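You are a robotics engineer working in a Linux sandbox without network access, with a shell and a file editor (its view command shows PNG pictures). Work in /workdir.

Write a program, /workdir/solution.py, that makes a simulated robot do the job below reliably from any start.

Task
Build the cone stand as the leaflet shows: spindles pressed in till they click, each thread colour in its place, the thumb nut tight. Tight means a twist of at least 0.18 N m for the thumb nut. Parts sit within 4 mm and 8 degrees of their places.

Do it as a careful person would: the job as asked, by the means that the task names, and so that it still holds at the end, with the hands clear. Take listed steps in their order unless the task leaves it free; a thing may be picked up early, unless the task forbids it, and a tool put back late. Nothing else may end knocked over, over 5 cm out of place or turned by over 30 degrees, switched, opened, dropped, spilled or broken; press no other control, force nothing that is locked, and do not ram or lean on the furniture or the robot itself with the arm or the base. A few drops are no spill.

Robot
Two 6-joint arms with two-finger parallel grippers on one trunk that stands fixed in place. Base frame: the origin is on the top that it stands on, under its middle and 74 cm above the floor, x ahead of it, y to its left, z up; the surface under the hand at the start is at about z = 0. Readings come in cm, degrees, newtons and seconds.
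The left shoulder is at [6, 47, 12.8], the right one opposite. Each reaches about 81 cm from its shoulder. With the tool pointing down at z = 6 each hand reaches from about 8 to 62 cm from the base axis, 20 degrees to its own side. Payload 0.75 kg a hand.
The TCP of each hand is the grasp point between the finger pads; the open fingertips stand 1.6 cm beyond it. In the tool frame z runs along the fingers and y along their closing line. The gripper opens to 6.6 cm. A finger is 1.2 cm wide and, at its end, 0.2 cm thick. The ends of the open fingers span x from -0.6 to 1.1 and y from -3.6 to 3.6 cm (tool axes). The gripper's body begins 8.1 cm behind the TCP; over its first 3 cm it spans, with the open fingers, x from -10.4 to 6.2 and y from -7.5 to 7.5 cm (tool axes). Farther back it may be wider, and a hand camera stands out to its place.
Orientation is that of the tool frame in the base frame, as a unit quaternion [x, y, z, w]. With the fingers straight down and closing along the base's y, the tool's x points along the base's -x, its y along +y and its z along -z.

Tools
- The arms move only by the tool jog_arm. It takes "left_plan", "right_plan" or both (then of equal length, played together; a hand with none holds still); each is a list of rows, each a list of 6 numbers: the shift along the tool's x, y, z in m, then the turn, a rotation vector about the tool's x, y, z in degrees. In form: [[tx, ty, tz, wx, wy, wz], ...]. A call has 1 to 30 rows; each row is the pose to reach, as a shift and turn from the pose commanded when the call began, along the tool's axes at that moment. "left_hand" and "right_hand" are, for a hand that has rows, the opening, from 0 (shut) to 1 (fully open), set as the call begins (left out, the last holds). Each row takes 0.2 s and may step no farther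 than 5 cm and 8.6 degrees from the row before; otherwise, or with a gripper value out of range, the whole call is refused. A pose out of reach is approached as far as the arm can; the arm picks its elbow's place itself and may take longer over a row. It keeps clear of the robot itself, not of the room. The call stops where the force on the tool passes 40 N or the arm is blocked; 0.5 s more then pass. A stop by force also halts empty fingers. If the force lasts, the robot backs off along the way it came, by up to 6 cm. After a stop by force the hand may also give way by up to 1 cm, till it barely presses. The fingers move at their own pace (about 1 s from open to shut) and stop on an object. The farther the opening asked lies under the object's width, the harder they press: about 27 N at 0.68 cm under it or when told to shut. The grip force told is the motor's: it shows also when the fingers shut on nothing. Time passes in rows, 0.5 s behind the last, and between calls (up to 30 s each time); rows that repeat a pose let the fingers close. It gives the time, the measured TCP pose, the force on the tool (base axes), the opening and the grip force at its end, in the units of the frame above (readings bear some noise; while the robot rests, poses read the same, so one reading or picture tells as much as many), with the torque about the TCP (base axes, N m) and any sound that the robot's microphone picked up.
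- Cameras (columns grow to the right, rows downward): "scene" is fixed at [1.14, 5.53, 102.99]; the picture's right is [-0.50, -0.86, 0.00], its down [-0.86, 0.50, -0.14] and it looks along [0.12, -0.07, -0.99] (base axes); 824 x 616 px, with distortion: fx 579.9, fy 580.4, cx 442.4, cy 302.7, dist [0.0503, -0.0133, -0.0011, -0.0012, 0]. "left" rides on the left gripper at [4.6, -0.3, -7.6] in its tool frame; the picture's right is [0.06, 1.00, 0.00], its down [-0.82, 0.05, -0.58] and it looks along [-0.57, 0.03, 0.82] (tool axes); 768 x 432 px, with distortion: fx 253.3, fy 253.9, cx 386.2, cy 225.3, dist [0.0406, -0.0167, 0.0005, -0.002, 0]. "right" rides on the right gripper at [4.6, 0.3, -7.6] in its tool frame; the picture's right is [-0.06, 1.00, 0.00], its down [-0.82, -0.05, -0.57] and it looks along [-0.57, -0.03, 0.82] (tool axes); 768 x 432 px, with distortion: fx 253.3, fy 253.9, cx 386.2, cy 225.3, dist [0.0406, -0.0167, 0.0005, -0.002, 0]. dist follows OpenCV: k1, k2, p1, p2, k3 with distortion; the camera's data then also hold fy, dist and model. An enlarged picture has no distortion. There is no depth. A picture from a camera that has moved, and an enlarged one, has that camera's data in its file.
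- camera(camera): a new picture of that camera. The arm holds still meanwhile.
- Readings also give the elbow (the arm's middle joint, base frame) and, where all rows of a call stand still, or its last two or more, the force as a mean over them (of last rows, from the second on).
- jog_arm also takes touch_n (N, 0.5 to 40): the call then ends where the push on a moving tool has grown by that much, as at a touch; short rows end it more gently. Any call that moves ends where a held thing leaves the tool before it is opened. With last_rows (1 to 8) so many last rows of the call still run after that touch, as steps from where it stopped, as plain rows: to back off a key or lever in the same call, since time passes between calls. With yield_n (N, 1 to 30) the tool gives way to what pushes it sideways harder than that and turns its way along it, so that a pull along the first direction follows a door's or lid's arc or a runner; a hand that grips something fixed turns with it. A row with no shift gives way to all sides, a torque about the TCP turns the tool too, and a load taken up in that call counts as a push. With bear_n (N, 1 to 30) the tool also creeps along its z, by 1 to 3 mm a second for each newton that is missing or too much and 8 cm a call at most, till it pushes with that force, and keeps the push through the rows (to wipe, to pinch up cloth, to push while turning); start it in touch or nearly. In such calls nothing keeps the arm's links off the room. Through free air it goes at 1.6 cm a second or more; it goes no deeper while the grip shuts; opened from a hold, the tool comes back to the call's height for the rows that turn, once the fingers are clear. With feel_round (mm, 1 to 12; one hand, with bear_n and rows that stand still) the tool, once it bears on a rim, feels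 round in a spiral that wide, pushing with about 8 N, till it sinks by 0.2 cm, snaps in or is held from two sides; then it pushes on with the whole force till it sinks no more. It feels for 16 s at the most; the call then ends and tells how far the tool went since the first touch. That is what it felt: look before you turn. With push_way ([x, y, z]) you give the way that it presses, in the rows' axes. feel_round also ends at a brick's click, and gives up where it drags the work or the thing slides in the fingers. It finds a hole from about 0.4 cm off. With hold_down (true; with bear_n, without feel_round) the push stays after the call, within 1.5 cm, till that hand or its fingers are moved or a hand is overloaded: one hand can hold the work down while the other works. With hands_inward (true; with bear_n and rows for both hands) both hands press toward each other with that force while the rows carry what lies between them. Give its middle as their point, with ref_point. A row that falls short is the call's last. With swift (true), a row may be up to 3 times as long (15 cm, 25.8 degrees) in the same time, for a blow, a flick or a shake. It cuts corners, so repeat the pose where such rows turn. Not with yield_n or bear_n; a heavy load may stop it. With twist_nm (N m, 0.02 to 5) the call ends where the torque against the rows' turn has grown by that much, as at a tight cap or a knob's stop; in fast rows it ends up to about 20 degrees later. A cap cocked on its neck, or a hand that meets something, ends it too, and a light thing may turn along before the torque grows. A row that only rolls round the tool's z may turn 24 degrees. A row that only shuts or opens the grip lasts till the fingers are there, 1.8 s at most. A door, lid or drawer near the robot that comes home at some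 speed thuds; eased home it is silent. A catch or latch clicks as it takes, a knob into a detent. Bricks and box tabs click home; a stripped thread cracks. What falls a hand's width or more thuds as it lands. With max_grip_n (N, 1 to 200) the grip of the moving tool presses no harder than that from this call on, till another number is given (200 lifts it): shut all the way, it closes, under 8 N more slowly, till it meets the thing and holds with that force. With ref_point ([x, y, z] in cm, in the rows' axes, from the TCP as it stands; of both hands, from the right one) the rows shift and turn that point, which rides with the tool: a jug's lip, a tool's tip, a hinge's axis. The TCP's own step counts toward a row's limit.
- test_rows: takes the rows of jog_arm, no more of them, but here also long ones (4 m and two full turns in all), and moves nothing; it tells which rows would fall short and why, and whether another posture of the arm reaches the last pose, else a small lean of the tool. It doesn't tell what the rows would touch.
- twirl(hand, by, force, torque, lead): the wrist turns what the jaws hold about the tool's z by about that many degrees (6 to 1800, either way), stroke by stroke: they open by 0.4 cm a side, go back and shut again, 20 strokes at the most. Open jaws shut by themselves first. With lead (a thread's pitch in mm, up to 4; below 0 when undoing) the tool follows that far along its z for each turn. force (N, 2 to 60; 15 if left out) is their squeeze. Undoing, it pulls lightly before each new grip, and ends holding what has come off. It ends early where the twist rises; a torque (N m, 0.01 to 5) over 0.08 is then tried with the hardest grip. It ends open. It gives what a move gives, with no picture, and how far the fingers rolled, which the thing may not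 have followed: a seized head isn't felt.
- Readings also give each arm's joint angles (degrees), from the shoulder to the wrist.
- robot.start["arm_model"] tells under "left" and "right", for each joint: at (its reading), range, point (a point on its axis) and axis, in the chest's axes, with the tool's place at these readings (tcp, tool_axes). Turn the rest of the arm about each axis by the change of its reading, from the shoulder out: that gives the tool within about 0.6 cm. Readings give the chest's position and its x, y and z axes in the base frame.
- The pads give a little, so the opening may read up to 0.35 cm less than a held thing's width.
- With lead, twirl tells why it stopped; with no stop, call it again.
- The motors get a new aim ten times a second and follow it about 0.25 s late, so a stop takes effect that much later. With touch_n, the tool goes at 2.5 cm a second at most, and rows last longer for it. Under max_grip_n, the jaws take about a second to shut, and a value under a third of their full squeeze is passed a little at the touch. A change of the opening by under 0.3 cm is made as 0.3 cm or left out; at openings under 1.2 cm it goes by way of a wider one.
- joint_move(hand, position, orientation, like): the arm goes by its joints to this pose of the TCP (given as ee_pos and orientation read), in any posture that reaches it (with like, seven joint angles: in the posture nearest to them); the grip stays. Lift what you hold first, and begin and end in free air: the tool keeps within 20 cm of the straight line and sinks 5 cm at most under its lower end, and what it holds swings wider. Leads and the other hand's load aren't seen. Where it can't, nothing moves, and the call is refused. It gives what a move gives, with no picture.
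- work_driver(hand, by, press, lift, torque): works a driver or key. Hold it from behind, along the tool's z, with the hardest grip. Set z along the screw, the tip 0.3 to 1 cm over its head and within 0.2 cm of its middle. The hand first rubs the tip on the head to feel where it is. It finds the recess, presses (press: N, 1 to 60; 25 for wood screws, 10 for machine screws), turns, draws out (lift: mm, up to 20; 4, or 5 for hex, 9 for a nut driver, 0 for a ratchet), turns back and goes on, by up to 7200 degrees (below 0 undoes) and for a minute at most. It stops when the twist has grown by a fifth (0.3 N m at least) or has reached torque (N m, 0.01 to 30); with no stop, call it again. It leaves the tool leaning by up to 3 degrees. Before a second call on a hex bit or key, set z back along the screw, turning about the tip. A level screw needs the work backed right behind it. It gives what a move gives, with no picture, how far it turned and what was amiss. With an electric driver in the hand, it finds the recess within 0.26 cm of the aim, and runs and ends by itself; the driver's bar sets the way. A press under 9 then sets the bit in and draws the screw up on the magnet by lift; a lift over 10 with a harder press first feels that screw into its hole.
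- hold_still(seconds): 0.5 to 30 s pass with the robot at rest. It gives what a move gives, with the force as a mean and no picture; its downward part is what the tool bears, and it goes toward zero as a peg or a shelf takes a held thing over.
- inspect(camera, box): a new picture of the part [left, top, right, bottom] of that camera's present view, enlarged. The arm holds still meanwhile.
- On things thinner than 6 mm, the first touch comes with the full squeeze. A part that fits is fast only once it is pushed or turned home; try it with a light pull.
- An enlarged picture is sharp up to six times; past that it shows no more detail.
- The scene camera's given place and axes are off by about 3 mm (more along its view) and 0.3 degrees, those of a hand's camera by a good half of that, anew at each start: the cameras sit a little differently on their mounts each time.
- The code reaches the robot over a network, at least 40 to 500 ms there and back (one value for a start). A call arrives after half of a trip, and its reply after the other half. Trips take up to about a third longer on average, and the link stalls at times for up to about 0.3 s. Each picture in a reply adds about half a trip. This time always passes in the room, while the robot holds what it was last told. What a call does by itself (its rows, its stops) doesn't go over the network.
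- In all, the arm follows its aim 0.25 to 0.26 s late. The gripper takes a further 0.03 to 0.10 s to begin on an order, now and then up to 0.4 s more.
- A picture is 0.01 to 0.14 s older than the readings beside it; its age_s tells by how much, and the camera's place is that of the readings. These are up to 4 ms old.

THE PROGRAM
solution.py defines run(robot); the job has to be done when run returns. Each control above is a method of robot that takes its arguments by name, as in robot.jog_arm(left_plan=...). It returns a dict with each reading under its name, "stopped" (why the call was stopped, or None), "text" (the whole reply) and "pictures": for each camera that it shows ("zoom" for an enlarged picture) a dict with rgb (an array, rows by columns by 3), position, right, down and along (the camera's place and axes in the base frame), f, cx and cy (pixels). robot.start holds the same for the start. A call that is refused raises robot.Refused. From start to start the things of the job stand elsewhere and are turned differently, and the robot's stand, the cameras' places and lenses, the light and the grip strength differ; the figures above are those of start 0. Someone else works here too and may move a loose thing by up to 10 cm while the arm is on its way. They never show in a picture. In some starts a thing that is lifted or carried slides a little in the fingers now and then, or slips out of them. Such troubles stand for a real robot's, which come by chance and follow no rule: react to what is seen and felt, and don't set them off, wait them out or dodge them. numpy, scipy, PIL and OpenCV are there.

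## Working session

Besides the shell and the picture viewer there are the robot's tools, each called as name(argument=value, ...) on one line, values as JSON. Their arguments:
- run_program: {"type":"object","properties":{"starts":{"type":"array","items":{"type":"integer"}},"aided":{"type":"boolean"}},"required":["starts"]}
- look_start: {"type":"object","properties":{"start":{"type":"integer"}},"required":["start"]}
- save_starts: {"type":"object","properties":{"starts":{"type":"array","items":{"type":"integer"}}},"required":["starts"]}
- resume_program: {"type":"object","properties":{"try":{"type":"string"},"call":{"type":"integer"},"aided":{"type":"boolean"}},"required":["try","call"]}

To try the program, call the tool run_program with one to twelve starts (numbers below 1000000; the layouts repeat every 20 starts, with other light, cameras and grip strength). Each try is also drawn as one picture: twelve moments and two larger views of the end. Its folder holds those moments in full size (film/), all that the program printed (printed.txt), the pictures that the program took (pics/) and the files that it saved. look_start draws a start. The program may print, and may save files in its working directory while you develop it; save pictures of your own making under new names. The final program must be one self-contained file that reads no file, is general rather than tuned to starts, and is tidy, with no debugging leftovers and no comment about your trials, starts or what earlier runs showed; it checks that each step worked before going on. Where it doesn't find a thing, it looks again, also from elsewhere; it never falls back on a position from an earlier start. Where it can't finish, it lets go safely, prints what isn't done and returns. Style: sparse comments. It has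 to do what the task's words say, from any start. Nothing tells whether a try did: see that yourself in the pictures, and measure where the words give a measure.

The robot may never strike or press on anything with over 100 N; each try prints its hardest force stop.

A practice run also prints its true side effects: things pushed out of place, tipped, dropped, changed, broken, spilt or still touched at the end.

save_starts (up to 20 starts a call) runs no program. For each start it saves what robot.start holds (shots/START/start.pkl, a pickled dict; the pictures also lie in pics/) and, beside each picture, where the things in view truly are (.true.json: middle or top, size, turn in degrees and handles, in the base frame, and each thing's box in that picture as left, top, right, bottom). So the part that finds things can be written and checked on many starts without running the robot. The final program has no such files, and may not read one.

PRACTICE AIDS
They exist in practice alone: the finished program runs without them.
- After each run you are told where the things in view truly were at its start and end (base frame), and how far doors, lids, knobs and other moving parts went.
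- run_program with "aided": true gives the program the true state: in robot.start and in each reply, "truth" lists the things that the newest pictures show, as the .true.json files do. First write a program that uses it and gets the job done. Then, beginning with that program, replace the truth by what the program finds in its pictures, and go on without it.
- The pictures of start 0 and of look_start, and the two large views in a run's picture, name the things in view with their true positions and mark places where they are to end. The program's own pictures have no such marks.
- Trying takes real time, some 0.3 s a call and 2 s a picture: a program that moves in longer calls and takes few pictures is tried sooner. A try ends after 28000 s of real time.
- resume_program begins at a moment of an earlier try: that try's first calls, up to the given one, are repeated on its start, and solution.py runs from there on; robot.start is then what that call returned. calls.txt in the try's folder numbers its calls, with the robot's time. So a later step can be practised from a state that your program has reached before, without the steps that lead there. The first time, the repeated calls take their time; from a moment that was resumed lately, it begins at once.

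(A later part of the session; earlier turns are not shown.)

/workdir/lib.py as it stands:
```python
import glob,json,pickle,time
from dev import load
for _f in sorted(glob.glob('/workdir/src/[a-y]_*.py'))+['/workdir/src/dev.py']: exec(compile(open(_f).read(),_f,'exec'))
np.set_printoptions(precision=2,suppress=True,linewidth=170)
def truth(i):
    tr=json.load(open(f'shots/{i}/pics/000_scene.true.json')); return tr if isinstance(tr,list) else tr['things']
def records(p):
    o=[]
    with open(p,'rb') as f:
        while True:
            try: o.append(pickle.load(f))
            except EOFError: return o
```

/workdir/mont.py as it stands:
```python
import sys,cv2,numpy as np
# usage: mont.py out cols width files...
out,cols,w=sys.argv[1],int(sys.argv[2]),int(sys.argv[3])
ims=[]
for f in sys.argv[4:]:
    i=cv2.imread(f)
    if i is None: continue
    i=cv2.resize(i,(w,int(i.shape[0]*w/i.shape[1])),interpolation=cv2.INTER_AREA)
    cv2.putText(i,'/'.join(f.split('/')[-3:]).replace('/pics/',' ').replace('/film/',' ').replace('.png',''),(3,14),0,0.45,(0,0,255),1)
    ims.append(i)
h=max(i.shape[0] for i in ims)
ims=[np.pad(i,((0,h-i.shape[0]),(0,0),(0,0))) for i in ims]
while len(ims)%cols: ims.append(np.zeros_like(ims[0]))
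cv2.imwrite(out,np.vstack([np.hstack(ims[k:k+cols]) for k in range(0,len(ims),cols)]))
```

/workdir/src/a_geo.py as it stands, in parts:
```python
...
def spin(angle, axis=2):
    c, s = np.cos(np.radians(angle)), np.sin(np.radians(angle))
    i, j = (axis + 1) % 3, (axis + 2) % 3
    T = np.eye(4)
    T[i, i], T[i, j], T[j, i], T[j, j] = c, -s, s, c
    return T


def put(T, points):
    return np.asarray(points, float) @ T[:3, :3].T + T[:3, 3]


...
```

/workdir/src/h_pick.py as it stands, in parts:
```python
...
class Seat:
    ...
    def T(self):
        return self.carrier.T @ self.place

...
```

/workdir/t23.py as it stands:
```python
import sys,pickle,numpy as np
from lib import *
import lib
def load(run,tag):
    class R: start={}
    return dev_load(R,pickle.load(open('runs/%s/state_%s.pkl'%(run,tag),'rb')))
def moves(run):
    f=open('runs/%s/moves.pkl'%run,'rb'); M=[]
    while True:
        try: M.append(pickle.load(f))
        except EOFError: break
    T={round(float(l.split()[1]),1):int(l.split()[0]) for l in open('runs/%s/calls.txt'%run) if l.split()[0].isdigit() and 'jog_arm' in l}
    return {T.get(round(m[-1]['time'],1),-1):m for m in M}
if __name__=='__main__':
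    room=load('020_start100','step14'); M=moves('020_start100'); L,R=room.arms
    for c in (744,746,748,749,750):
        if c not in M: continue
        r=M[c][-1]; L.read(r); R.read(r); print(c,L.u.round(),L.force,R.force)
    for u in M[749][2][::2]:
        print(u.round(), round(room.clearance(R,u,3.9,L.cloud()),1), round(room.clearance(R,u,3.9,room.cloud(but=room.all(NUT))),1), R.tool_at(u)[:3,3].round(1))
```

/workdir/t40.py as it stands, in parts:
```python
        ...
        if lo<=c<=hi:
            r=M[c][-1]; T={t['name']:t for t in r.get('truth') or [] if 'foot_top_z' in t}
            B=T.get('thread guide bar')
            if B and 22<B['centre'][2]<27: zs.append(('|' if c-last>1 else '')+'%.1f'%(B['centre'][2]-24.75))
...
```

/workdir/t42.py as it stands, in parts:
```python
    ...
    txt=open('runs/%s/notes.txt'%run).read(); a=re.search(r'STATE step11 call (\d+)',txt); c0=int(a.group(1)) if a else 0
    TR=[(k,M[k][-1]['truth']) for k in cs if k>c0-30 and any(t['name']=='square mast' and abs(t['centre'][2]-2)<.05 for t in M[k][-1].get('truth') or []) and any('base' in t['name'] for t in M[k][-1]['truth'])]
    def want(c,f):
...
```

View /tmp/a.jpg

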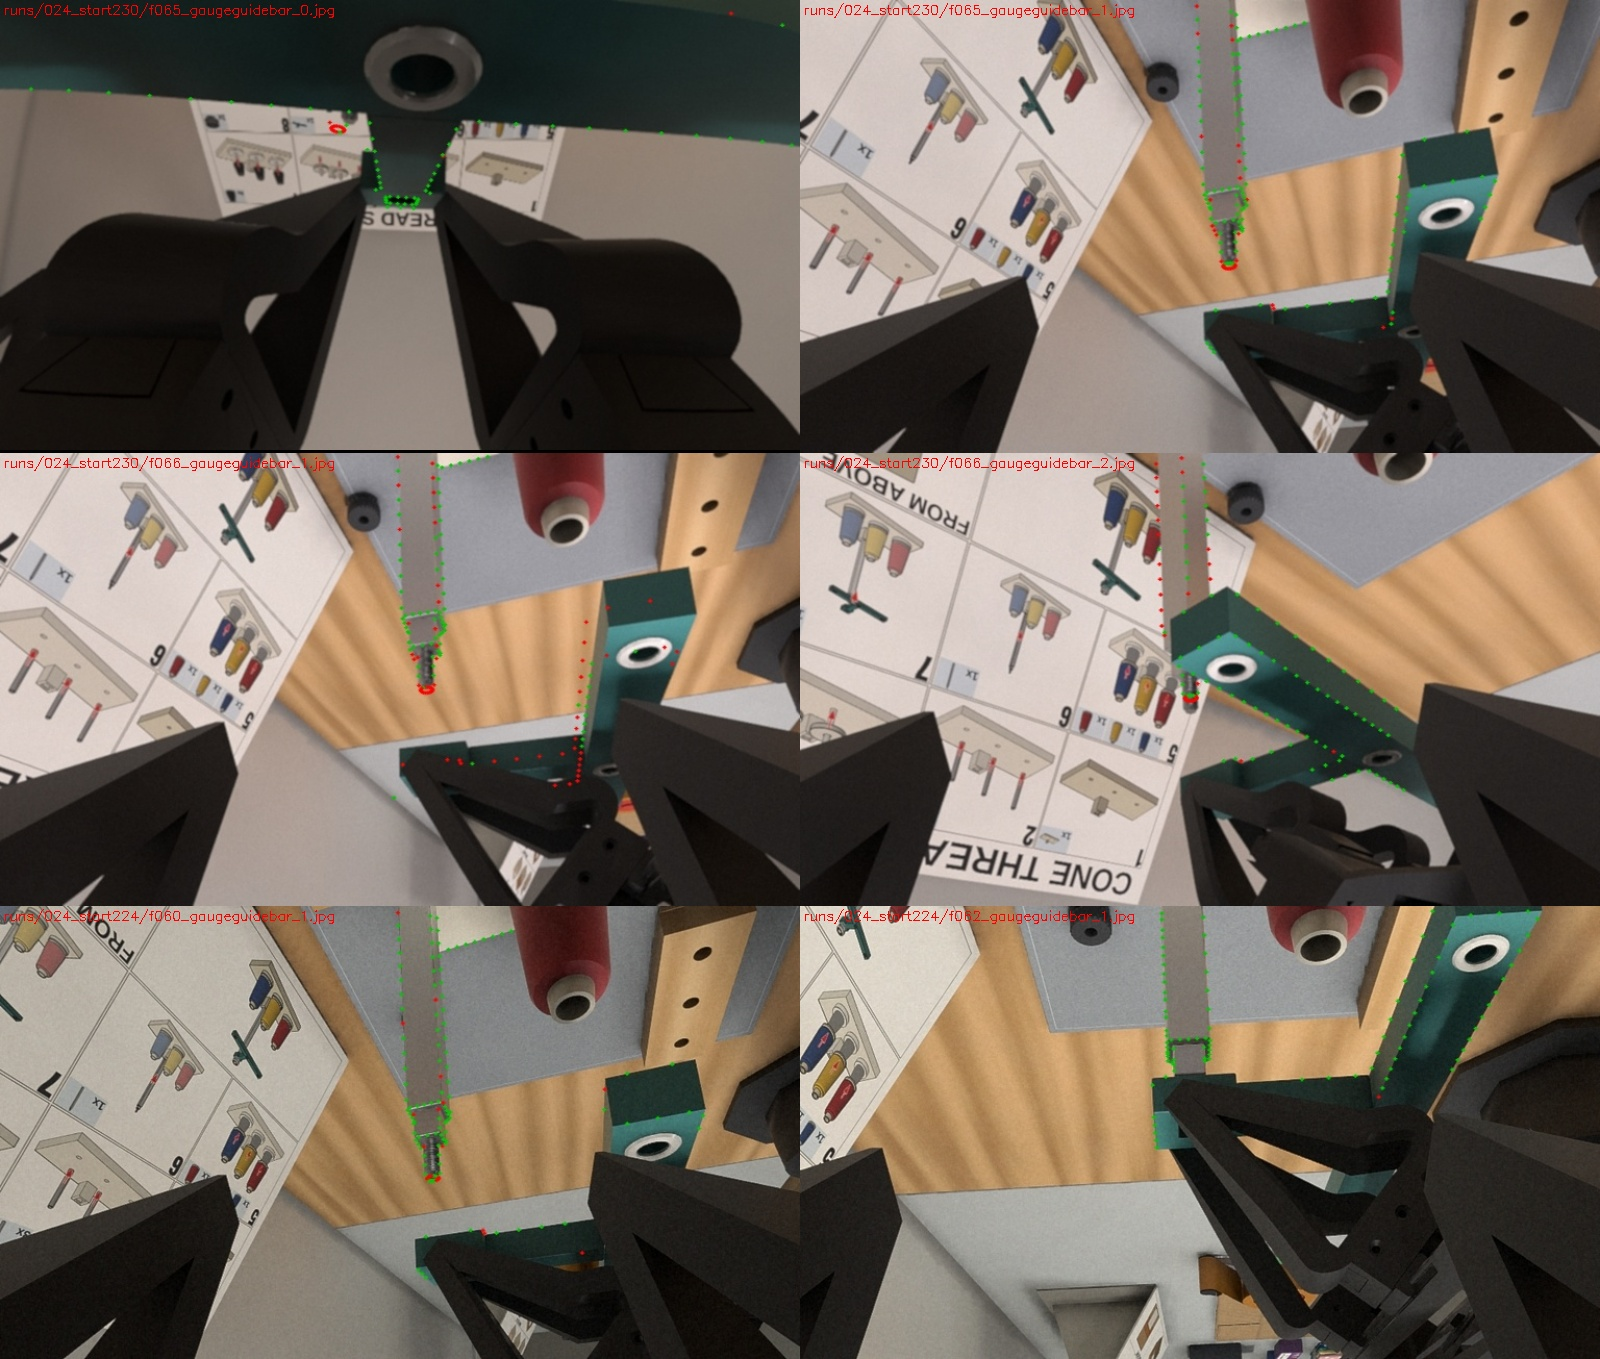

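```bash
cd /workdir; cat > t45.py <<'E'
# true hole position against the upright mast, averaged, at the taps on the tenon
from t23 import *
for run,a,b,side in (('024_start232',575,826,'right'),('024_start232',826,912,'right'),('024_start224',500,640,'left'),('024_start224',725,770,'left'),('024_start223',660,760,'right')):
    M=moves(run); o=[]; rest=None; seg=[]
    for c in sorted(M):
        m=M[c]; r=m[-1]; T={t['name']:t for t in r.get('truth') or [] if 'foot_top_z' in t}
        B,S=T.get('thread guide bar'),T.get('square mast')
        if not(a<=c<=b and B and S and m[0]==side): continue
        hole=np.array(B['centre'])+put(spin(B['yaw']+90),(3.0,0,0))
        if 23.5<hole[2]<24.9: seg.append(np.r_[hole,S['centre'][:2],B['yaw']-S['yaw'],B['tilt'],S['tilt']])
        elif seg: o.append((c,len(seg),np.mean(seg,0))); seg=[]
    if seg: o.append((c,len(seg),np.mean(seg,0)))
    print(run)
    for c,n,x in o[:3]+o[3:-2:3]+o[-2:]: print('  ',c,n,x)
E
python3 t45.py; awk '/STATE step12/{f=1} /STATE step13/{f=0} f' runs/024_start232/notes.txt | grep -v gauge | cut -c1-160 | sed -n 7,24p
```

```text
024_start232
   601 8 [39.2  -0.15 24.8  39.11 -0.35 -0.12  0.75  0.5 ]
   606 4 [39.12 -0.1  24.8  39.15 -0.38 -0.75  1.    0.25]
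   617 5 [39.12  0.15 24.8  39.16 -0.24  0.8   0.6   1.  ]
   634 11 [39.11  0.19 24.8  39.16 -0.24  1.    1.    0.91]
   664 5 [39.08  0.09 24.8  39.2  -0.26  0.    0.6   0.8 ]
   698 7 [39.29  0.33 24.73 39.24 -0.13 -0.43  2.    1.  ]
   717 1 [39.5   0.25 24.8  39.2  -0.2   0.    1.    1.  ]
   768 2 [39.1   0.5  24.8  39.1  -0.05 -0.5   1.    2.  ]
   801 5 [39.04  0.48 24.8  39.1   0.   -0.4   0.4   1.2 ]
   813 5 [38.98  0.64 24.8  39.1   0.1  -0.6   0.6   2.  ]
   1230 7 [38.89  0.57 24.8  39.1   0.03 -1.29  0.43  1.29]
024_start232
   877 4 [39.2  -0.25 24.8  39.12 -0.17 -1.    0.    0.25]
   880 2 [39.05 -0.3  24.8  39.2  -0.2  -1.    0.5   0.  ]
   890 3 [39.17 -0.47 24.8  39.2  -0.23 -2.    1.    0.  ]
   897 3 [39.2  -0.43 24.77 39.13 -0.2  -2.    1.    0.  ]
   909 6 [39.1  -0.53 24.23 39.1  -0.37 -2.    1.    0.83]
024_start224
   526 5 [39.74  2.35 24.8  39.76  2.12  0.8   1.    0.2 ]
   532 5 [39.7   2.35 24.8  39.8   2.1   0.8   0.8   0.2 ]
   539 3 [39.87  2.71 24.8  39.77  2.27  0.    1.67  1.  ]
   562 5 [39.54  2.87 24.74 39.7   2.36  0.    1.8   2.  ]
   586 10 [39.41  2.97 24.77 39.61  2.4   0.5   2.5   2.  ]
   619 3 [39.57  3.1  24.8  39.73  2.5   1.    1.67  2.  ]
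024_start224
   767 7 [39.7   2.74 23.9  39.79  2.57  0.71  0.57  1.  ]
   767 7 [39.7   2.74 23.9  39.79  2.57  0.71  0.57  1.  ]
024_start223
   749 4 [  40.9    -2.26   24.67   40.9    -2.2  -179.75    0.25    0.  ]
   1097 7 [  40.89   -2.29   24.17   40.93   -2.23 -180.29    0.43    0.14]
   749 4 [  40.9    -2.26   24.67   40.9    -2.2  -179.75    0.25    0.  ]
   1097 7 [  40.89   -2.29   24.17   40.93   -2.23 -180.29    0.43    0.14]
  trim [0.05 0.03 0.03] [ 0.16 -0.33 -0.05]
  at [-0.05 -0.03 -0.03] F [ 3.2  2.2 -1.8]
grip guide bar 2.51 2.6 [-0.02  0.03  0.06] 33.1
watch 2.08 [105.  62.]
lined guide bar [0.57 0.81 0.83] [ 0.49 -0.12  0.11] [ 1.04  0.94 -0.26] release 0.
  sunk -1.15 [0.01 0.02] Fz 4.
watch 8.25 [90. 62.]
  is in 0.92 -1.32 [ 0.05 -0.17] 0.13
  sunk 0.21 [0.07 0.07] Fz 7.2
  sunk 0.24 [ 0.   -0.18] Fz 2.7
watch 7.43 [90. 62.]
  is in 0.86 0.68 [ 0.1  -0.16] 1.21
  sunk 0.31 [ 0.07 -0.08] Fz 3.8
  sunk 0.34 [ 0.05 -0.02] Fz 3.6
watch 6.74 [90. 61.]
  is in 0.87 0.44 [-0.11  0.06] 0.87
  sunk 0.44 [0.07 0.08] Fz 4.1
  sunk 0.42 [ 0.15 -0.13] Fz 3.
```

```bash
cd /workdir; python3 - <<'E'
import cv2,glob,numpy as np
ims=[]
for run,ks in (('024_start224',(1,2,3,5)),('024_start232',(1,2,4,6)),('024_start223',(1,2)),('024_start220',(1,3))):
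    fs=sorted(glob.glob('runs/%s/f*gaugeguidebar_0.jpg'%run))
    for k in ks:
        im=cv2.imread(fs[k])[140:250,330:440]; im=cv2.resize(im,None,fx=3.6,fy=3.6,interpolation=cv2.INTER_CUBIC)
        im=np.clip(255*(im/255.)**0.6,0,255).astype(np.uint8); cv2.putText(im,run[-3:]+' %d'%k,(4,16),0,0.6,(0,0,255),2); ims.append(im)
cv2.imwrite('/tmp/a.jpg',np.vstack([np.hstack(ims[i:i+4]) for i in (0,4,8)]))
E
```

```text
(no output)
```

View /tmp/a.jpg

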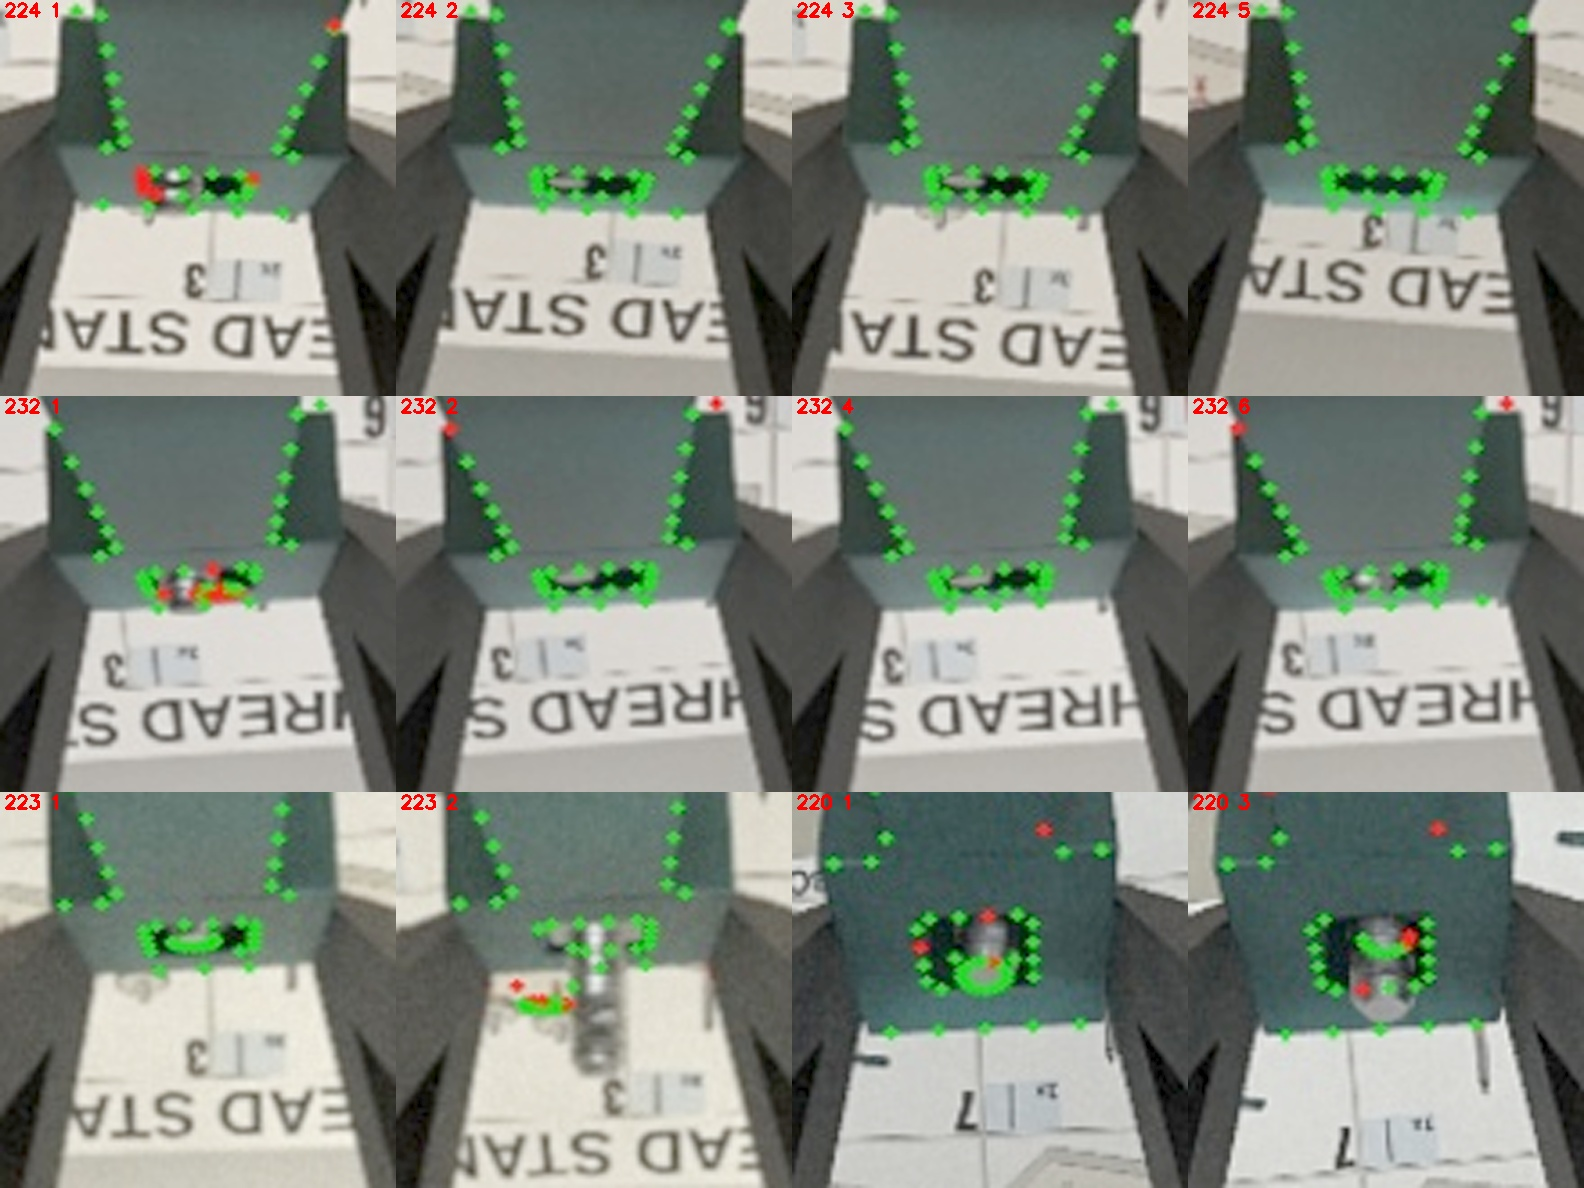

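```bash
cd /workdir; grep -v '^  gauge\|trim\|^again\|^watch\|^rating' runs/024_start234/notes.txt | sed -n '/STATE ready/,$p' | cut -c1-210 | sed -n '14,90p'; ls runs/024_start234/f*spindle* | grep -v gauge
```

```text
CLICK True
SEATED? spindle 0.74 [-0.01  0.    0.  ] [-2.39 -1.88  0.  ]
   TRUE steel spindle [28.7, -3.9, 5.7] 76. 3 [1.4, 9.9]
STATE step0 call 66 time 139.4
plan spindle left 0. 3.2 tilt 0. at [0. 0. 4.] [-66.62  -4.77 128.98  -0.47  52.36   2.68]
locate spindle [0.86 0.9 ] 0.9 moved [-0.07 -0.08 -0.05] z 1.59 tilt 0.04
  at [-0.02  0.04 -0.02] F [ 0.6 -0.1  2.3]
grip spindle 0.89 1. [0.02 0.02 0.06] 29.7
  !! left call 74 stopped in row 8 (left hand): the held thing left the tool; the commanded pose is now the measured one
TROUBLE Lost('the spindle is not where it was') call 74
   TRUE trouble steel spindle [28.7, -3.9, 5.7] 76. 3 [1.4, 9.9]
   TRUE trouble steel spindle [18.1, 26.1, 5.4] 92. 0 [1.1, 9.6]
   TRUE trouble steel spindle [18.3, 21.3, 5.4] 92. 0 [1.1, 9.6]
STATE lost75 call 75 time 155.5
refresh spindle 0.55 [-7.58  4.08 -0.  ]
refresh spindle 0.6 [-6.66  5.03 -0.  ]
refresh spindle 0.34 [ 9.62 10.74 -0.  ]
refresh spindle 0.57 [-4.28 13.15 -0.  ]
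refresh spindle 0.37 [ -4.66 -12.91  -0.  ]
REFOUND spindle [17.72  7.65  1.1 ] [ 0.  1. -0.]
   TRUE refound steel spindle [28.7, -3.9, 5.7] 76. 3 [1.4, 9.9]
   TRUE refound steel spindle [18.1, 26.1, 5.4] 92. 0 [1.1, 9.6]
   TRUE refound steel spindle [20.2, 9.3, 1.1] 5. 90 [0.5, 1.7]
stopover spindle None None
locate spindle [0.68 0.6 ] 0.6 moved [0.74 0.29 0.  ] z 1.1 tilt 90.01
stopover spindle None None
stopover spindle [ 9.  21.   1.1] 121.02
plan spindle left 11.98 2.3 tilt 95. at [0.  0.  5.5] [-73.47  19.37 104.98  -1.88  47.2    7.89]
locate spindle [0.59 0.67] 0.67 moved [-0.06  0.01 -0.  ] z 1.1 tilt 90.01
  !! left call 109 stops so far: 1, the hardest at 40 N / stopped in row 2 (left hand): the force on the tool passed its limit at 40 N (the readings are from after the stop); the commanded pose is now the measu
  at [ 0.17 -0.38  0.81] F [-0.5  1.8  2.5]
  !! left call 110 stops so far: 1, the hardest at 40 N
  !! left call 111 stops so far: 1, the hardest at 40 N
TROUBLE Trouble('the fingers missed the spindle') call 111
  !! left call 112 stops so far: 1, the hardest at 40 N
stopover spindle None None
  !! left call 114 stops so far: 1, the hardest at 40 N
locate spindle [0.66 0.63] 0.63 moved [ 0.26 -0.59  0.67] z 1.77 tilt 98.75
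stopover spindle None None
plan spindle left 8.37 3.2 tilt 57. at [0.  0.  5.5] [-70.57  41.99  70.85  -7.78  90.77  16.16]
  !! left call 118 stops so far: 1, the hardest at 40 N
locate spindle [0.64 0.64] 0.64 moved [ 0.1  -0.87  0.62] z 2.39 tilt 98.73
  !! left call 120 stops so far: 1, the hardest at 40 N
  !! left call 121 stops so far: 1, the hardest at 40 N
  !! left call 122 stops so far: 1, the hardest at 40 N
  !! left call 123 stops so far: 2, the hardest at 40 N / stopped in row 2 (left hand): the force on the tool passed its limit at 40 N (the readings are from after the stop); the commanded pose is now the measu
  !! left call 124 stops so far: 2, the hardest at 40 N
  !! left call 125 stops so far: 2, the hardest at 40 N
  at [-0.1  -0.26  0.29] F [-2.8 -1.6 10.5]
  !! left call 126 stops so far: 2, the hardest at 40 N
  !! left call 127 stops so far: 2, the hardest at 40 N
  !! left call 128 stops so far: 2, the hardest at 40 N
TROUBLE Trouble('the fingers missed the spindle') call 128
  !! left call 129 stops so far: 2, the hardest at 40 N
refresh spindle 0.69 [-1.71  0.7  -0.02]
plan spindle right 7.03 3.2 tilt 42. at [0. 0. 4.] [ 68.99  28.48 100.67  53.49  23.16 112.86]
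  !! right call 131 stops so far: 2, the hardest at 40 N
  !! right call 132 stops so far: 2, the hardest at 40 N
locate spindle [0.67 0.58] 0.58 moved [-1.06 -0.49 -0.02] z 2.37 tilt 98.72
  !! right call 134 stops so far: 2, the hardest at 40 N
  !! right call 135 stops so far: 2, the hardest at 40 N
  !! right call 136 stops so far: 2, the hardest at 40 N
  !! right call 137 stops so far: 2, the hardest at 40 N
  !! right call 138 stops so far: 2, the hardest at 40 N
  !! right call 139 stops so far: 2, the hardest at 40 N
  at [0.25 0.2  0.87] F [ 2.  -0.6 26.4]
  !! right call 140 stops so far: 2, the hardest at 40 N
  !! right call 141 stops so far: 2, the hardest at 40 N
TROUBLE Trouble('the fingers missed the spindle') call 141
  !! right call 142 stops so far: 2, the hardest at 40 N
  !! right call 143 stops so far: 2, the hardest at 40 N
  !! right call 144 stops so far: 2, the hardest at 40 N
refresh guide bar 0.87 [-1.18 -5.5   0.03]
refresh spindle 0.67 [-0.81 -2.52 -0.01]
plan spindle right 6.19 3.2 tilt 40. at [0. 0. 4.] [ 70.49  27.11 102.82  58.68  20.18 -69.86]
  !! right call 146 stops so far: 2, the hardest at 40 N
  !! right call 147 stops so far: 2, the hardest at 40 N
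runs/024_start234/f001_spindle_0.jpg
runs/024_start234/f005_spindle_0.jpg
runs/024_start234/f006_spindle_0.jpg
runs/024_start234/f007_spindle_0.jpg
runs/024_start234/f008_spindle_0.jpg
runs/024_start234/f009_spindle_0.jpg
runs/024_start234/f010_spindle_0.jpg
runs/024_start234/f011_spindle_0.jpg
runs/024_start234/f012_spindle_0.jpg
runs/024_start234/f013_spindle_0.jpg
runs/024_start234/f014_spindle_0.jpg
runs/024_start234/f015_spindle_0.jpg
runs/024_start234/f016_spindle_0.jpg
runs/024_start234/f017_spindle_0.jpg
runs/024_start234/f018_spindle_0.jpg
runs/024_start234/f019_spindle_0.jpg
runs/024_start234/f020_spindle_0.jpg
runs/024_start234/f021_spindle_0.jpg
runs/024_start234/f022_spindle_0.jpg
runs/024_start234/f023_spindle_0.jpg
```

```bash
cd /workdir; python3 mont.py /tmp/a.jpg 2 760 runs/024_start234/f0{06,07,08,09,10,11}_spindle_0.jpg; python3 - <<'E'
from t23 import *
M=moves('024_start234')
for c in sorted(M):
    if 72<=c<=142:
        m=M[c]; r=m[-1]; t=[t for t in r.get('truth') or [] if 'spindle' in t['name'] and 'foot_top_z' in t and t['centre'][1]<18 and t['centre'][2]<5]
        print(c,m[0][0],len(m[2]),'tcp',np.round(r[m[0]+'_ee_pos'],1),'F',np.round(r[m[0]+'_contact_force']),'g',r[m[0]+'_finger_gap'],*[(x['centre'],x['yaw'],x['tilt']) for x in t],(r['stopped'] or '')[:40])
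E
```

```text
72 l 3 tcp [17.7 19.9  6.2] F [ 1. -0.  4.] g 0.89 
73 l 6 tcp [17.6 19.9  9.8] F [ 1. -0. -3.] g 0.89 
74 l 10 tcp [25.6  6.2 10.6] F [-0. -2.  0.] g 0.0 ([20.2, 9.3, 1.1], 5.0, 90) stopped in row 8 (left hand): the held t
75 l 4 tcp [25.5  6.4 12.5] F [-0. -0. -2.] g 0.0 ([20.2, 9.3, 1.1], 5.0, 90) 
76 l 18 tcp [32.6 41.4 28.7] F [ 3. -1.  2.] g 0.0 ([20.2, 9.3, 1.1], 5.0, 90) 
77 r 22 tcp [ 32.8 -41.2  28.5] F [4. 1. 2.] g 6.6 ([20.2, 9.3, 1.1], 5.0, 90) 
79 l 15 tcp [23.4 10.3 27.8] F [-2.  6. -4.] g 6.57 ([20.2, 9.3, 1.1], 5.0, 90) 
81 l 9 tcp [29.  26.2 23. ] F [ 2. -4.  2.] g 6.57 ([20.2, 9.3, 1.1], 5.0, 90) 
83 l 17 tcp [13.5 24.4 23.1] F [ 2. -3.  2.] g 6.57 ([20.2, 9.3, 1.1], 5.0, 90) 
85 l 14 tcp [33.2 13.1 21. ] F [-3.  4. -1.] g 6.57 ([20.2, 9.3, 1.1], 5.0, 90) 
87 l 14 tcp [32.7 41.2 28.6] F [ 3. -2.  2.] g 6.57 ([20.2, 9.3, 1.1], 5.0, 90) 
88 r 18 tcp [24.7 -2.7 26. ] F [-3. -6. -3.] g 6.6 ([20.2, 9.3, 1.1], 5.0, 90) 
90 r 12 tcp [ 29.2 -26.6  23.1] F [3. 3. 2.] g 6.6 ([20.2, 9.3, 1.1], 5.0, 90) 
92 r 26 tcp [ 22.1 -24.8  21.5] F [2. 2. 0.] g 6.6 ([20.2, 9.3, 1.1], 5.0, 90) 
94 r 22 tcp [ 33.5 -14.1  21. ] F [-3. -3. -1.] g 6.6 ([20.2, 9.3, 1.1], 5.0, 90) 
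96 r 13 tcp [ 32.7 -41.2  28.8] F [3. 0. 3.] g 6.6 ([20.2, 9.3, 1.1], 5.0, 90) 
98 l 18 tcp [18.3 10.7 24.1] F [-2.  4. -2.] g 6.57 ([20.2, 9.3, 1.1], 5.0, 90) 
102 l 8 tcp [17.9  5.8  8. ] F [0. 0. 2.] g 2.29 ([20.2, 9.3, 1.1], 5.0, 90) 
104 l 4 tcp [17.8  5.5  4.7] F [ 1. -1.  1.] g 2.29 ([20.2, 9.3, 1.1], 5.0, 90) 
105 l 5 tcp [17.9  5.1  3.8] F [-2.  5. 21.] g 2.29 ([20.3, 9.3, 1.1], 5.0, 90) 
106 l 2 tcp [18.   5.1  3.8] F [-2.  9. 21.] g 2.29 ([20.3, 9.3, 1.1], 5.0, 90) 
107 l 2 tcp [17.9  5.   3.7] F [-3. 10. 27.] g 2.29 ([20.3, 9.3, 1.1], 5.0, 90) 
108 l 2 tcp [17.9  5.   3.7] F [-2.  9. 36.] g 2.29 ([20.3, 9.3, 1.1], 5.0, 90) 
109 l 2 tcp [18.   5.   3.8] F [-0.  2.  2.] g 2.29 ([20.3, 9.3, 1.1], 5.0, 90) stopped in row 2 (left hand): the force 
110 l 3 tcp [18.   5.   3.8] F [0. 1. 1.] g 2.29 ([20.3, 9.3, 1.1], 5.0, 90) 
111 l 5 tcp [17.8  6.1  7.9] F [-0.  0. -3.] g 2.29 ([20.3, 9.3, 1.1], 5.0, 90) 
112 l 20 tcp [32.9 41.3 28.8] F [ 2. -1.  2.] g 2.29 ([20.3, 9.3, 1.1], 5.0, 90) 
114 l 18 tcp [18.4 11.  24. ] F [-1.  4. -2.] g 6.6 ([20.3, 9.3, 1.1], 5.0, 90) 
118 l 10 tcp [19.7  2.2  6.3] F [-2.  7. -1.] g 3.19 ([20.3, 9.3, 1.1], 5.0, 90) 
120 l 4 tcp [18.8  2.6  3.6] F [ 3. -7. -1.] g 3.19 ([20.3, 9.3, 1.1], 5.0, 90) 
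121 l 2 tcp [18.8  2.7  3.8] F [ 3. -7. -2.] g 3.19 ([20.3, 9.3, 1.1], 5.0, 90) 
122 l 5 tcp [18.5  3.2  3.1] F [ 3. -7.  6.] g 3.19 ([20.2, 9.3, 1.1], 5.0, 90) 
123 l 2 tcp [17.4  3.5  2.3] F [ 1. -0.  3.] g 3.17 ([22.1, 9.4, 1.1], -179.0, 90) stopped in row 2 (left hand): the force 
124 l 2 tcp [17.5  3.4  2.3] F [-2.  1.  7.] g 3.12 ([22.2, 9.4, 1.1], -179.0, 90) 
125 l 2 tcp [18.1  3.2  2.3] F [-3. -2. 10.] g 3.1 ([22.2, 9.4, 1.1], -179.0, 90) 
126 l 3 tcp [18.8  3.3  2.2] F [-0. -4.  8.] g 1.88 ([22.2, 9.4, 1.1], -179.0, 90) 
127 l 3 tcp [18.5  3.2  2.3] F [-2. -2.  9.] g 3.09 ([22.2, 9.4, 1.1], -179.0, 90) 
128 l 6 tcp [20.3  1.5  6.8] F [-3.  7. -0.] g 3.17 ([22.2, 9.4, 1.1], -179.0, 90) 
129 l 22 tcp [32.7 41.1 28.8] F [ 3. -0.  2.] g 3.17 ([22.2, 9.4, 1.1], -179.0, 90) 
131 r 30 tcp [19.   5.2 18. ] F [-0.  0.  2.] g 3.19 ([22.2, 9.4, 1.1], -179.0, 90) 
132 r 6 tcp [19.9  2.4  6.4] F [0. 0. 2.] g 3.19 ([22.2, 9.4, 1.1], -179.0, 90) 
134 r 4 tcp [18.7  3.9  3.8] F [-1. -4.  2.] g 3.19 ([22.2, 9.4, 1.1], -179.0, 90) 
135 r 5 tcp [19.   5.8  3.5] F [-1. -7. 11.] g 3.19 ([22.2, 9.4, 1.1], -179.0, 90) 
136 r 2 tcp [18.9  5.8  3.4] F [ 3.  5. 12.] g 3.24 ([22.2, 9.4, 1.1], -179.0, 90) 
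137 r 2 tcp [18.8  5.5  3.5] F [ 2.  4. 17.] g 3.25 ([22.2, 9.4, 1.1], -179.0, 90) 
138 r 2 tcp [18.8  5.4  3.5] F [ 2. -0. 22.] g 3.25 ([22.2, 9.4, 1.1], -179.0, 90) 
139 r 2 tcp [18.8  5.4  3.5] F [ 2. -1. 26.] g 3.25 ([22.2, 9.4, 1.1], -179.0, 90) 
140 r 3 tcp [18.8  5.4  3.5] F [ 2. -3. 27.] g 3.25 ([22.2, 9.4, 1.1], -179.0, 90) 
141 r 5 tcp [17.7  1.1  3.7] F [1. 6. 4.] g 3.19 ([22.2, 9.4, 1.1], -179.0, 90) 
142 r 6 tcp [18.  -1.8  5.6] F [ 2.  3. -2.] g 3.19 ([22.2, 9.4, 1.1], -179.0, 90) 
```

View /tmp/a.jpg

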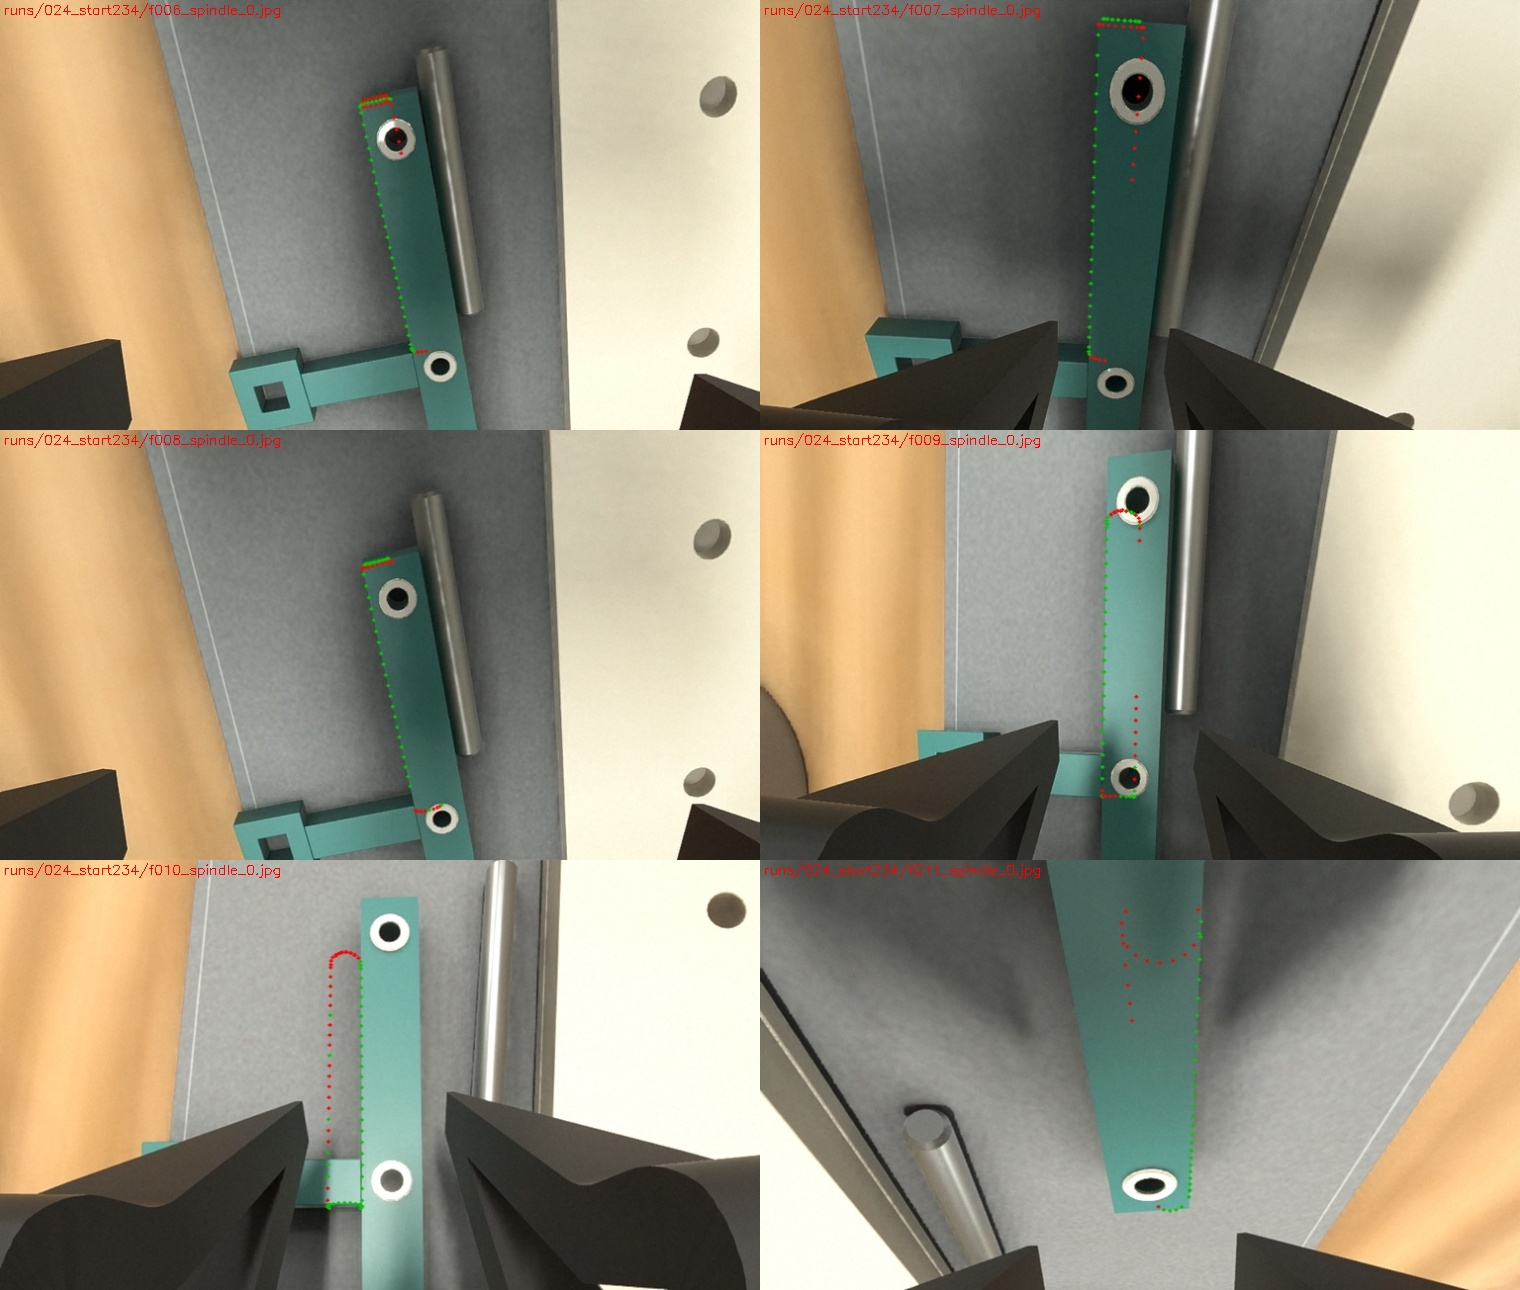

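```bash
cd /workdir; sed -n '/STATE lost75/,/REFOUND/p' runs/024_start234/notes.txt | grep '^again\|^rating' | cut -c1-150 | awk 'NR<=44'; cat t36.py; grep 'found guide' runs/024_start234/notes.txt
```

```text
again spindle 1.5 1 [0.52 0.46 0.41 0.37] 0.58 [20.46 22.15  5.89] [ 0. -0.  1.] 0.54
again spindle 1.5 1 [0.38 0.35] 0.38 [27.8  11.37  6.05] [-0. -0.  1.] 0.04
again spindle 1.5 1 [0.42 0.12] 0.42 [29.47  5.01  6.05] [-0. -0.  1.] 0.04
again spindle 14 16 [0.6  0.6  0.55 0.5  0.47 0.46] 0.7 [17.75  7.69  1.1 ] [-0.01 -1.   -0.  ] 0.88
again spindle 46 1 [0.52 0.45 0.44 0.41 0.4  0.24] 0.53 [18.13 11.53  4.85] [0. 0. 1.] 0.56
again spindle 11 16 [0.64 0.59 0.45 0.42 0.35 0.12] 0.7 [17.73  7.71  1.1 ] [-0.01 -1.   -0.  ] 0.87
again spindle 11 16 [0.7  0.68 0.59 0.52 0.37 0.11] 0.76 [17.73  7.66  1.1 ] [ 0.  1. -0.] 0.92
again spindle 44 16 [0.7  0.65 0.61 0.58 0.5  0.35] 0.77 [17.72  7.65  1.1 ] [ 0.  1. -0.] 0.92
rating 0.64 [17.72  7.65  1.1 ]
again spindle 1.5 1 [0.43 0.17] 0.43 [26.36 12.23  6.05] [-0.  0.  1.] 0.03
again spindle 1.5 1 [0.3 0.3] 0.3 [27.97  3.68  6.85] [-0.  0.  1.] 0.03
again spindle 1.5 1 [0.72] 0.72 [27.79 -3.01  6.04] [-0. -0.  1.] 0.58
again spindle 14 16 [0.6  0.46 0.37 0.31 0.28 0.16] 0.6 [17.38  8.03  1.1 ] [ 0.22  0.98 -0.  ] 0.83
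again spindle 46 1 [0.71 0.48 0.43 0.35 0.31 0.3 ] 0.71 [18.76 11.89  4.85] [ 0. -0.  1.] 0.46
again spindle 11 16 [0.65 0.56 0.44 0.2  0.13 0.05] 0.68 [17.94  8.04  1.1 ] [ 0.09 -1.   -0.  ] 0.99
again spindle 11 16 [0.41 0.3  0.23 0.15 0.12 0.06] 0.41 [18.03 15.    1.1 ] [-0.01 -1.   -0.  ] 0.44
rating 0.67 [17.94  8.04  1.1 ]
again spindle 1.5 1 [0.41 0.23] 0.41 [18.27 21.59  5.89] [-0.  0.  1.] 0.6
again spindle 14 16 [0.53 0.47 0.44 0.43 0.39 0.29] 0.55 [17.86  8.64  1.11] [ 0.16  0.99 -0.  ] 0.91
again spindle 46 1 [0.52 0.45 0.44 0.43 0.38 0.3 ] 0.52 [28.64 28.05  4.85] [-0. -0.  1.] 0.6
again spindle 11 16 [0.41 0.32 0.27 0.27 0.2  0.13] 0.41 [35.64 14.92  3.1 ] [ 0.88 -0.48 -0.  ] 0.35
again spindle 11 16 [0.46 0.44 0.28 0.28 0.21 0.18] 0.67 [20.29 23.24  3.5 ] [ 0.03 -1.   -0.  ] 0.63
rating 0.66 [17.94  8.04  1.1 ]
again spindle 1.5 1 [0.38 0.38] 0.38 [18.02 21.07  5.89] [0. 0. 1.] 0.82
again spindle 1.5 1 [0.37] 0.37 [19.3  24.83  5.89] [-0. -0.  1.] 0.6
again spindle 1.5 1 [0.71 0.66] 0.71 [17.64 30.73  5.89] [0. 0. 1.] 0.6
again spindle 14 16 [0.38 0.34 0.3  0.29 0.27 0.16] 0.38 [35.65 19.35  4.86] [ 0. -0.  1.] 0.6
again spindle 46 1 [0.49 0.41 0.41 0.4  0.33 0.33] 0.52 [17.9  11.06  4.85] [-0. -0.  1.] 0.58
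again spindle 11 16 [0.34 0.31 0.31 0.29 0.27 0.25] 0.34 [39.7  12.11  1.1 ] [ 0.43  0.9  -0.  ] 0.32
again spindle 11 16 [0.51 0.35 0.33 0.33 0.24 0.21] 0.51 [17.59 30.7   7.25] [-0. -0.  1.] 0.6
rating 0.67 [17.72  7.65  1.1 ]
again spindle 1.5 1 [0.29 0.2 ] 0.29 [28.46 12.99  6.06] [0. 0. 1.] 0.03
again spindle 14 16 [0.43 0.3  0.28 0.27 0.22 0.09] 0.43 [37.78 14.9   1.1 ] [ 0.59 -0.81 -0.  ] 0.5
again spindle 46 1 [0.49 0.42 0.41 0.34 0.31 0.15] 0.51 [52.29 21.35  4.26] [ 0. -0.  1.] 0.6
again spindle 11 16 [0.42 0.32 0.31 0.29 0.18 0.14] 0.42 [18.05  8.53  1.1 ] [ 0.57 -0.82 -0.  ] 0.73
again spindle 11 16 [0.48 0.43 0.42 0.37 0.36 0.25] 0.51 [31.91 19.39  1.1 ] [ 0.39 -0.92 -0.  ] 0.6
rating 0.67 [17.72  7.65  1.1 ]
again spindle 1.5 1 [0.64 0.6  0.55] 0.67 [18.32 22.91  5.89] [-0. -0.  1.] 0.55
again spindle 1.5 1 [0.52] 0.57 [17.77 26.85  5.88] [ 0. -0.  1.] 0.6
again spindle 1.5 1 [0.35 0.32 0.31] 0.35 [17.81 30.58  5.89] [ 0. -0.  1.] 0.6
again spindle 1.5 1 [0.43 0.41] 0.43 [27.84 10.88  6.85] [-0.  0.  1.] 0.06
again spindle 1.5 1 [0.19] 0.19 [28.1   3.23  6.85] [ 0. -0.  1.] 0.03
again spindle 14 16 [0.57 0.46 0.41 0.4  0.36 0.25] 0.57 [31.48 15.8   3.1 ] [1.   0.03 0.  ] 0.35
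again spindle 46 1 [0.54 0.52 0.51 0.49 0.47 0.3 ] 0.56 [21.42 21.16  4.85] [0. 0. 1.] 0.47
# replays look_again on recorded pictures: t36.py RUN... ; only the first loss after each drop
from t25 import *
import time
def cases(run):
    L=open('/workdir/runs/%s/notes.txt'%run).read().split('\n'); out=[]
    for i,l in enumerate(L):
        if l.startswith('STATE lost'):
            c=int(l.split()[1][4:]); j=next((j for j in range(i,len(L)) if L[j].startswith('REFOUND')),None)
            if j is None: continue
            n=sum(x.startswith('rating') for x in L[i:j]); name=L[j][8:L[j].index('[')].strip()
            dropped=any(x.startswith('DROPPED') or 'left the tool' in x for x in L[max(i-9,0):i])
            out.append((c,n,name,dropped,L[j],[x for x in L[j+1:j+4] if 'TRUE refound' in x]))
    return out
def replay(run,c,n,name):
    os.chdir('/workdir'); room=load(run,'lost%d'%c); room.first_scene=pickle.load(open('runs/%s/state_ready.pkl'%run,'rb'))['first']
    cand=[t for t in room.things if t.name==name and not t.carrier]
    thing=cand[0] if len(cand)==1 else None
    if thing is None:
        prev=[f for f in os.listdir('runs/'+run) if f=='state_ready.pkl']; r0=load(run,'ready')
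        thing=max(cand,key=lambda t:norm(t.T-r0.things[room.things.index(t)].T))
    def looks(room_,place):
        k=0
        for cc,f,r,arm,v,tr in frames(run,lambda cc,f:cc>c):
            for a,b in zip(room.arms,r.arms): a.u,a.gap,a.fix=b.u,b.gap,b.fix
            if arm is None:
                class R:
                    @staticmethod
                    def camera(camera): return {'pictures':{'scene':pic('/workdir/runs/%s/pics/%s'%(run,f))}}
                room.robot=R; v=room.scene()
            k+=1; looks.k=k; yield v
            if k==n: return
    lib.looks_round=looks; lib.look_again(room,thing); return room,thing,looks.k
if __name__=='__main__':
    only=os.environ.get('ONLY')
    for run in sys.argv[1:]:
        for c,n,name,dropped,old,tr in cases(run):
            if (only and only not in name) or not (dropped or os.environ.get('ALL')) or (os.environ.get('CALL') and int(os.environ['CALL'])!=c): continue
            open('/tmp/w/notes.txt','a').write('==== %s %d\n'%(run,c)); t0=time.time(); room,thing,k=replay(run,c,n,name)
            P=[(np.array(eval(x[x.index('['):x.index(']')+1])),x[x.index(']')+1:]) for x in tr]
            P=[p for p in P if all(norm(p[0]-o.middle)>1 for o in room.things if o is not thing and o.kind is thing.kind)]
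            print(run[-3:],c,name,'views %d/%d'%(k,n),thing.middle.round(1),'%.2f'%thing.T[2,2],'| true',*[(p[0].tolist(),p[1][:10]) for p in P],'ERR %.1f'%min([norm(p[0]-thing.middle) for p in P],default=-1),'%.0fs'%(time.time()-t0),flush=True)
found guide bar 0.93 [15.75  3.63  1.08] -178.4 [0.93 0.58 0.47]
```

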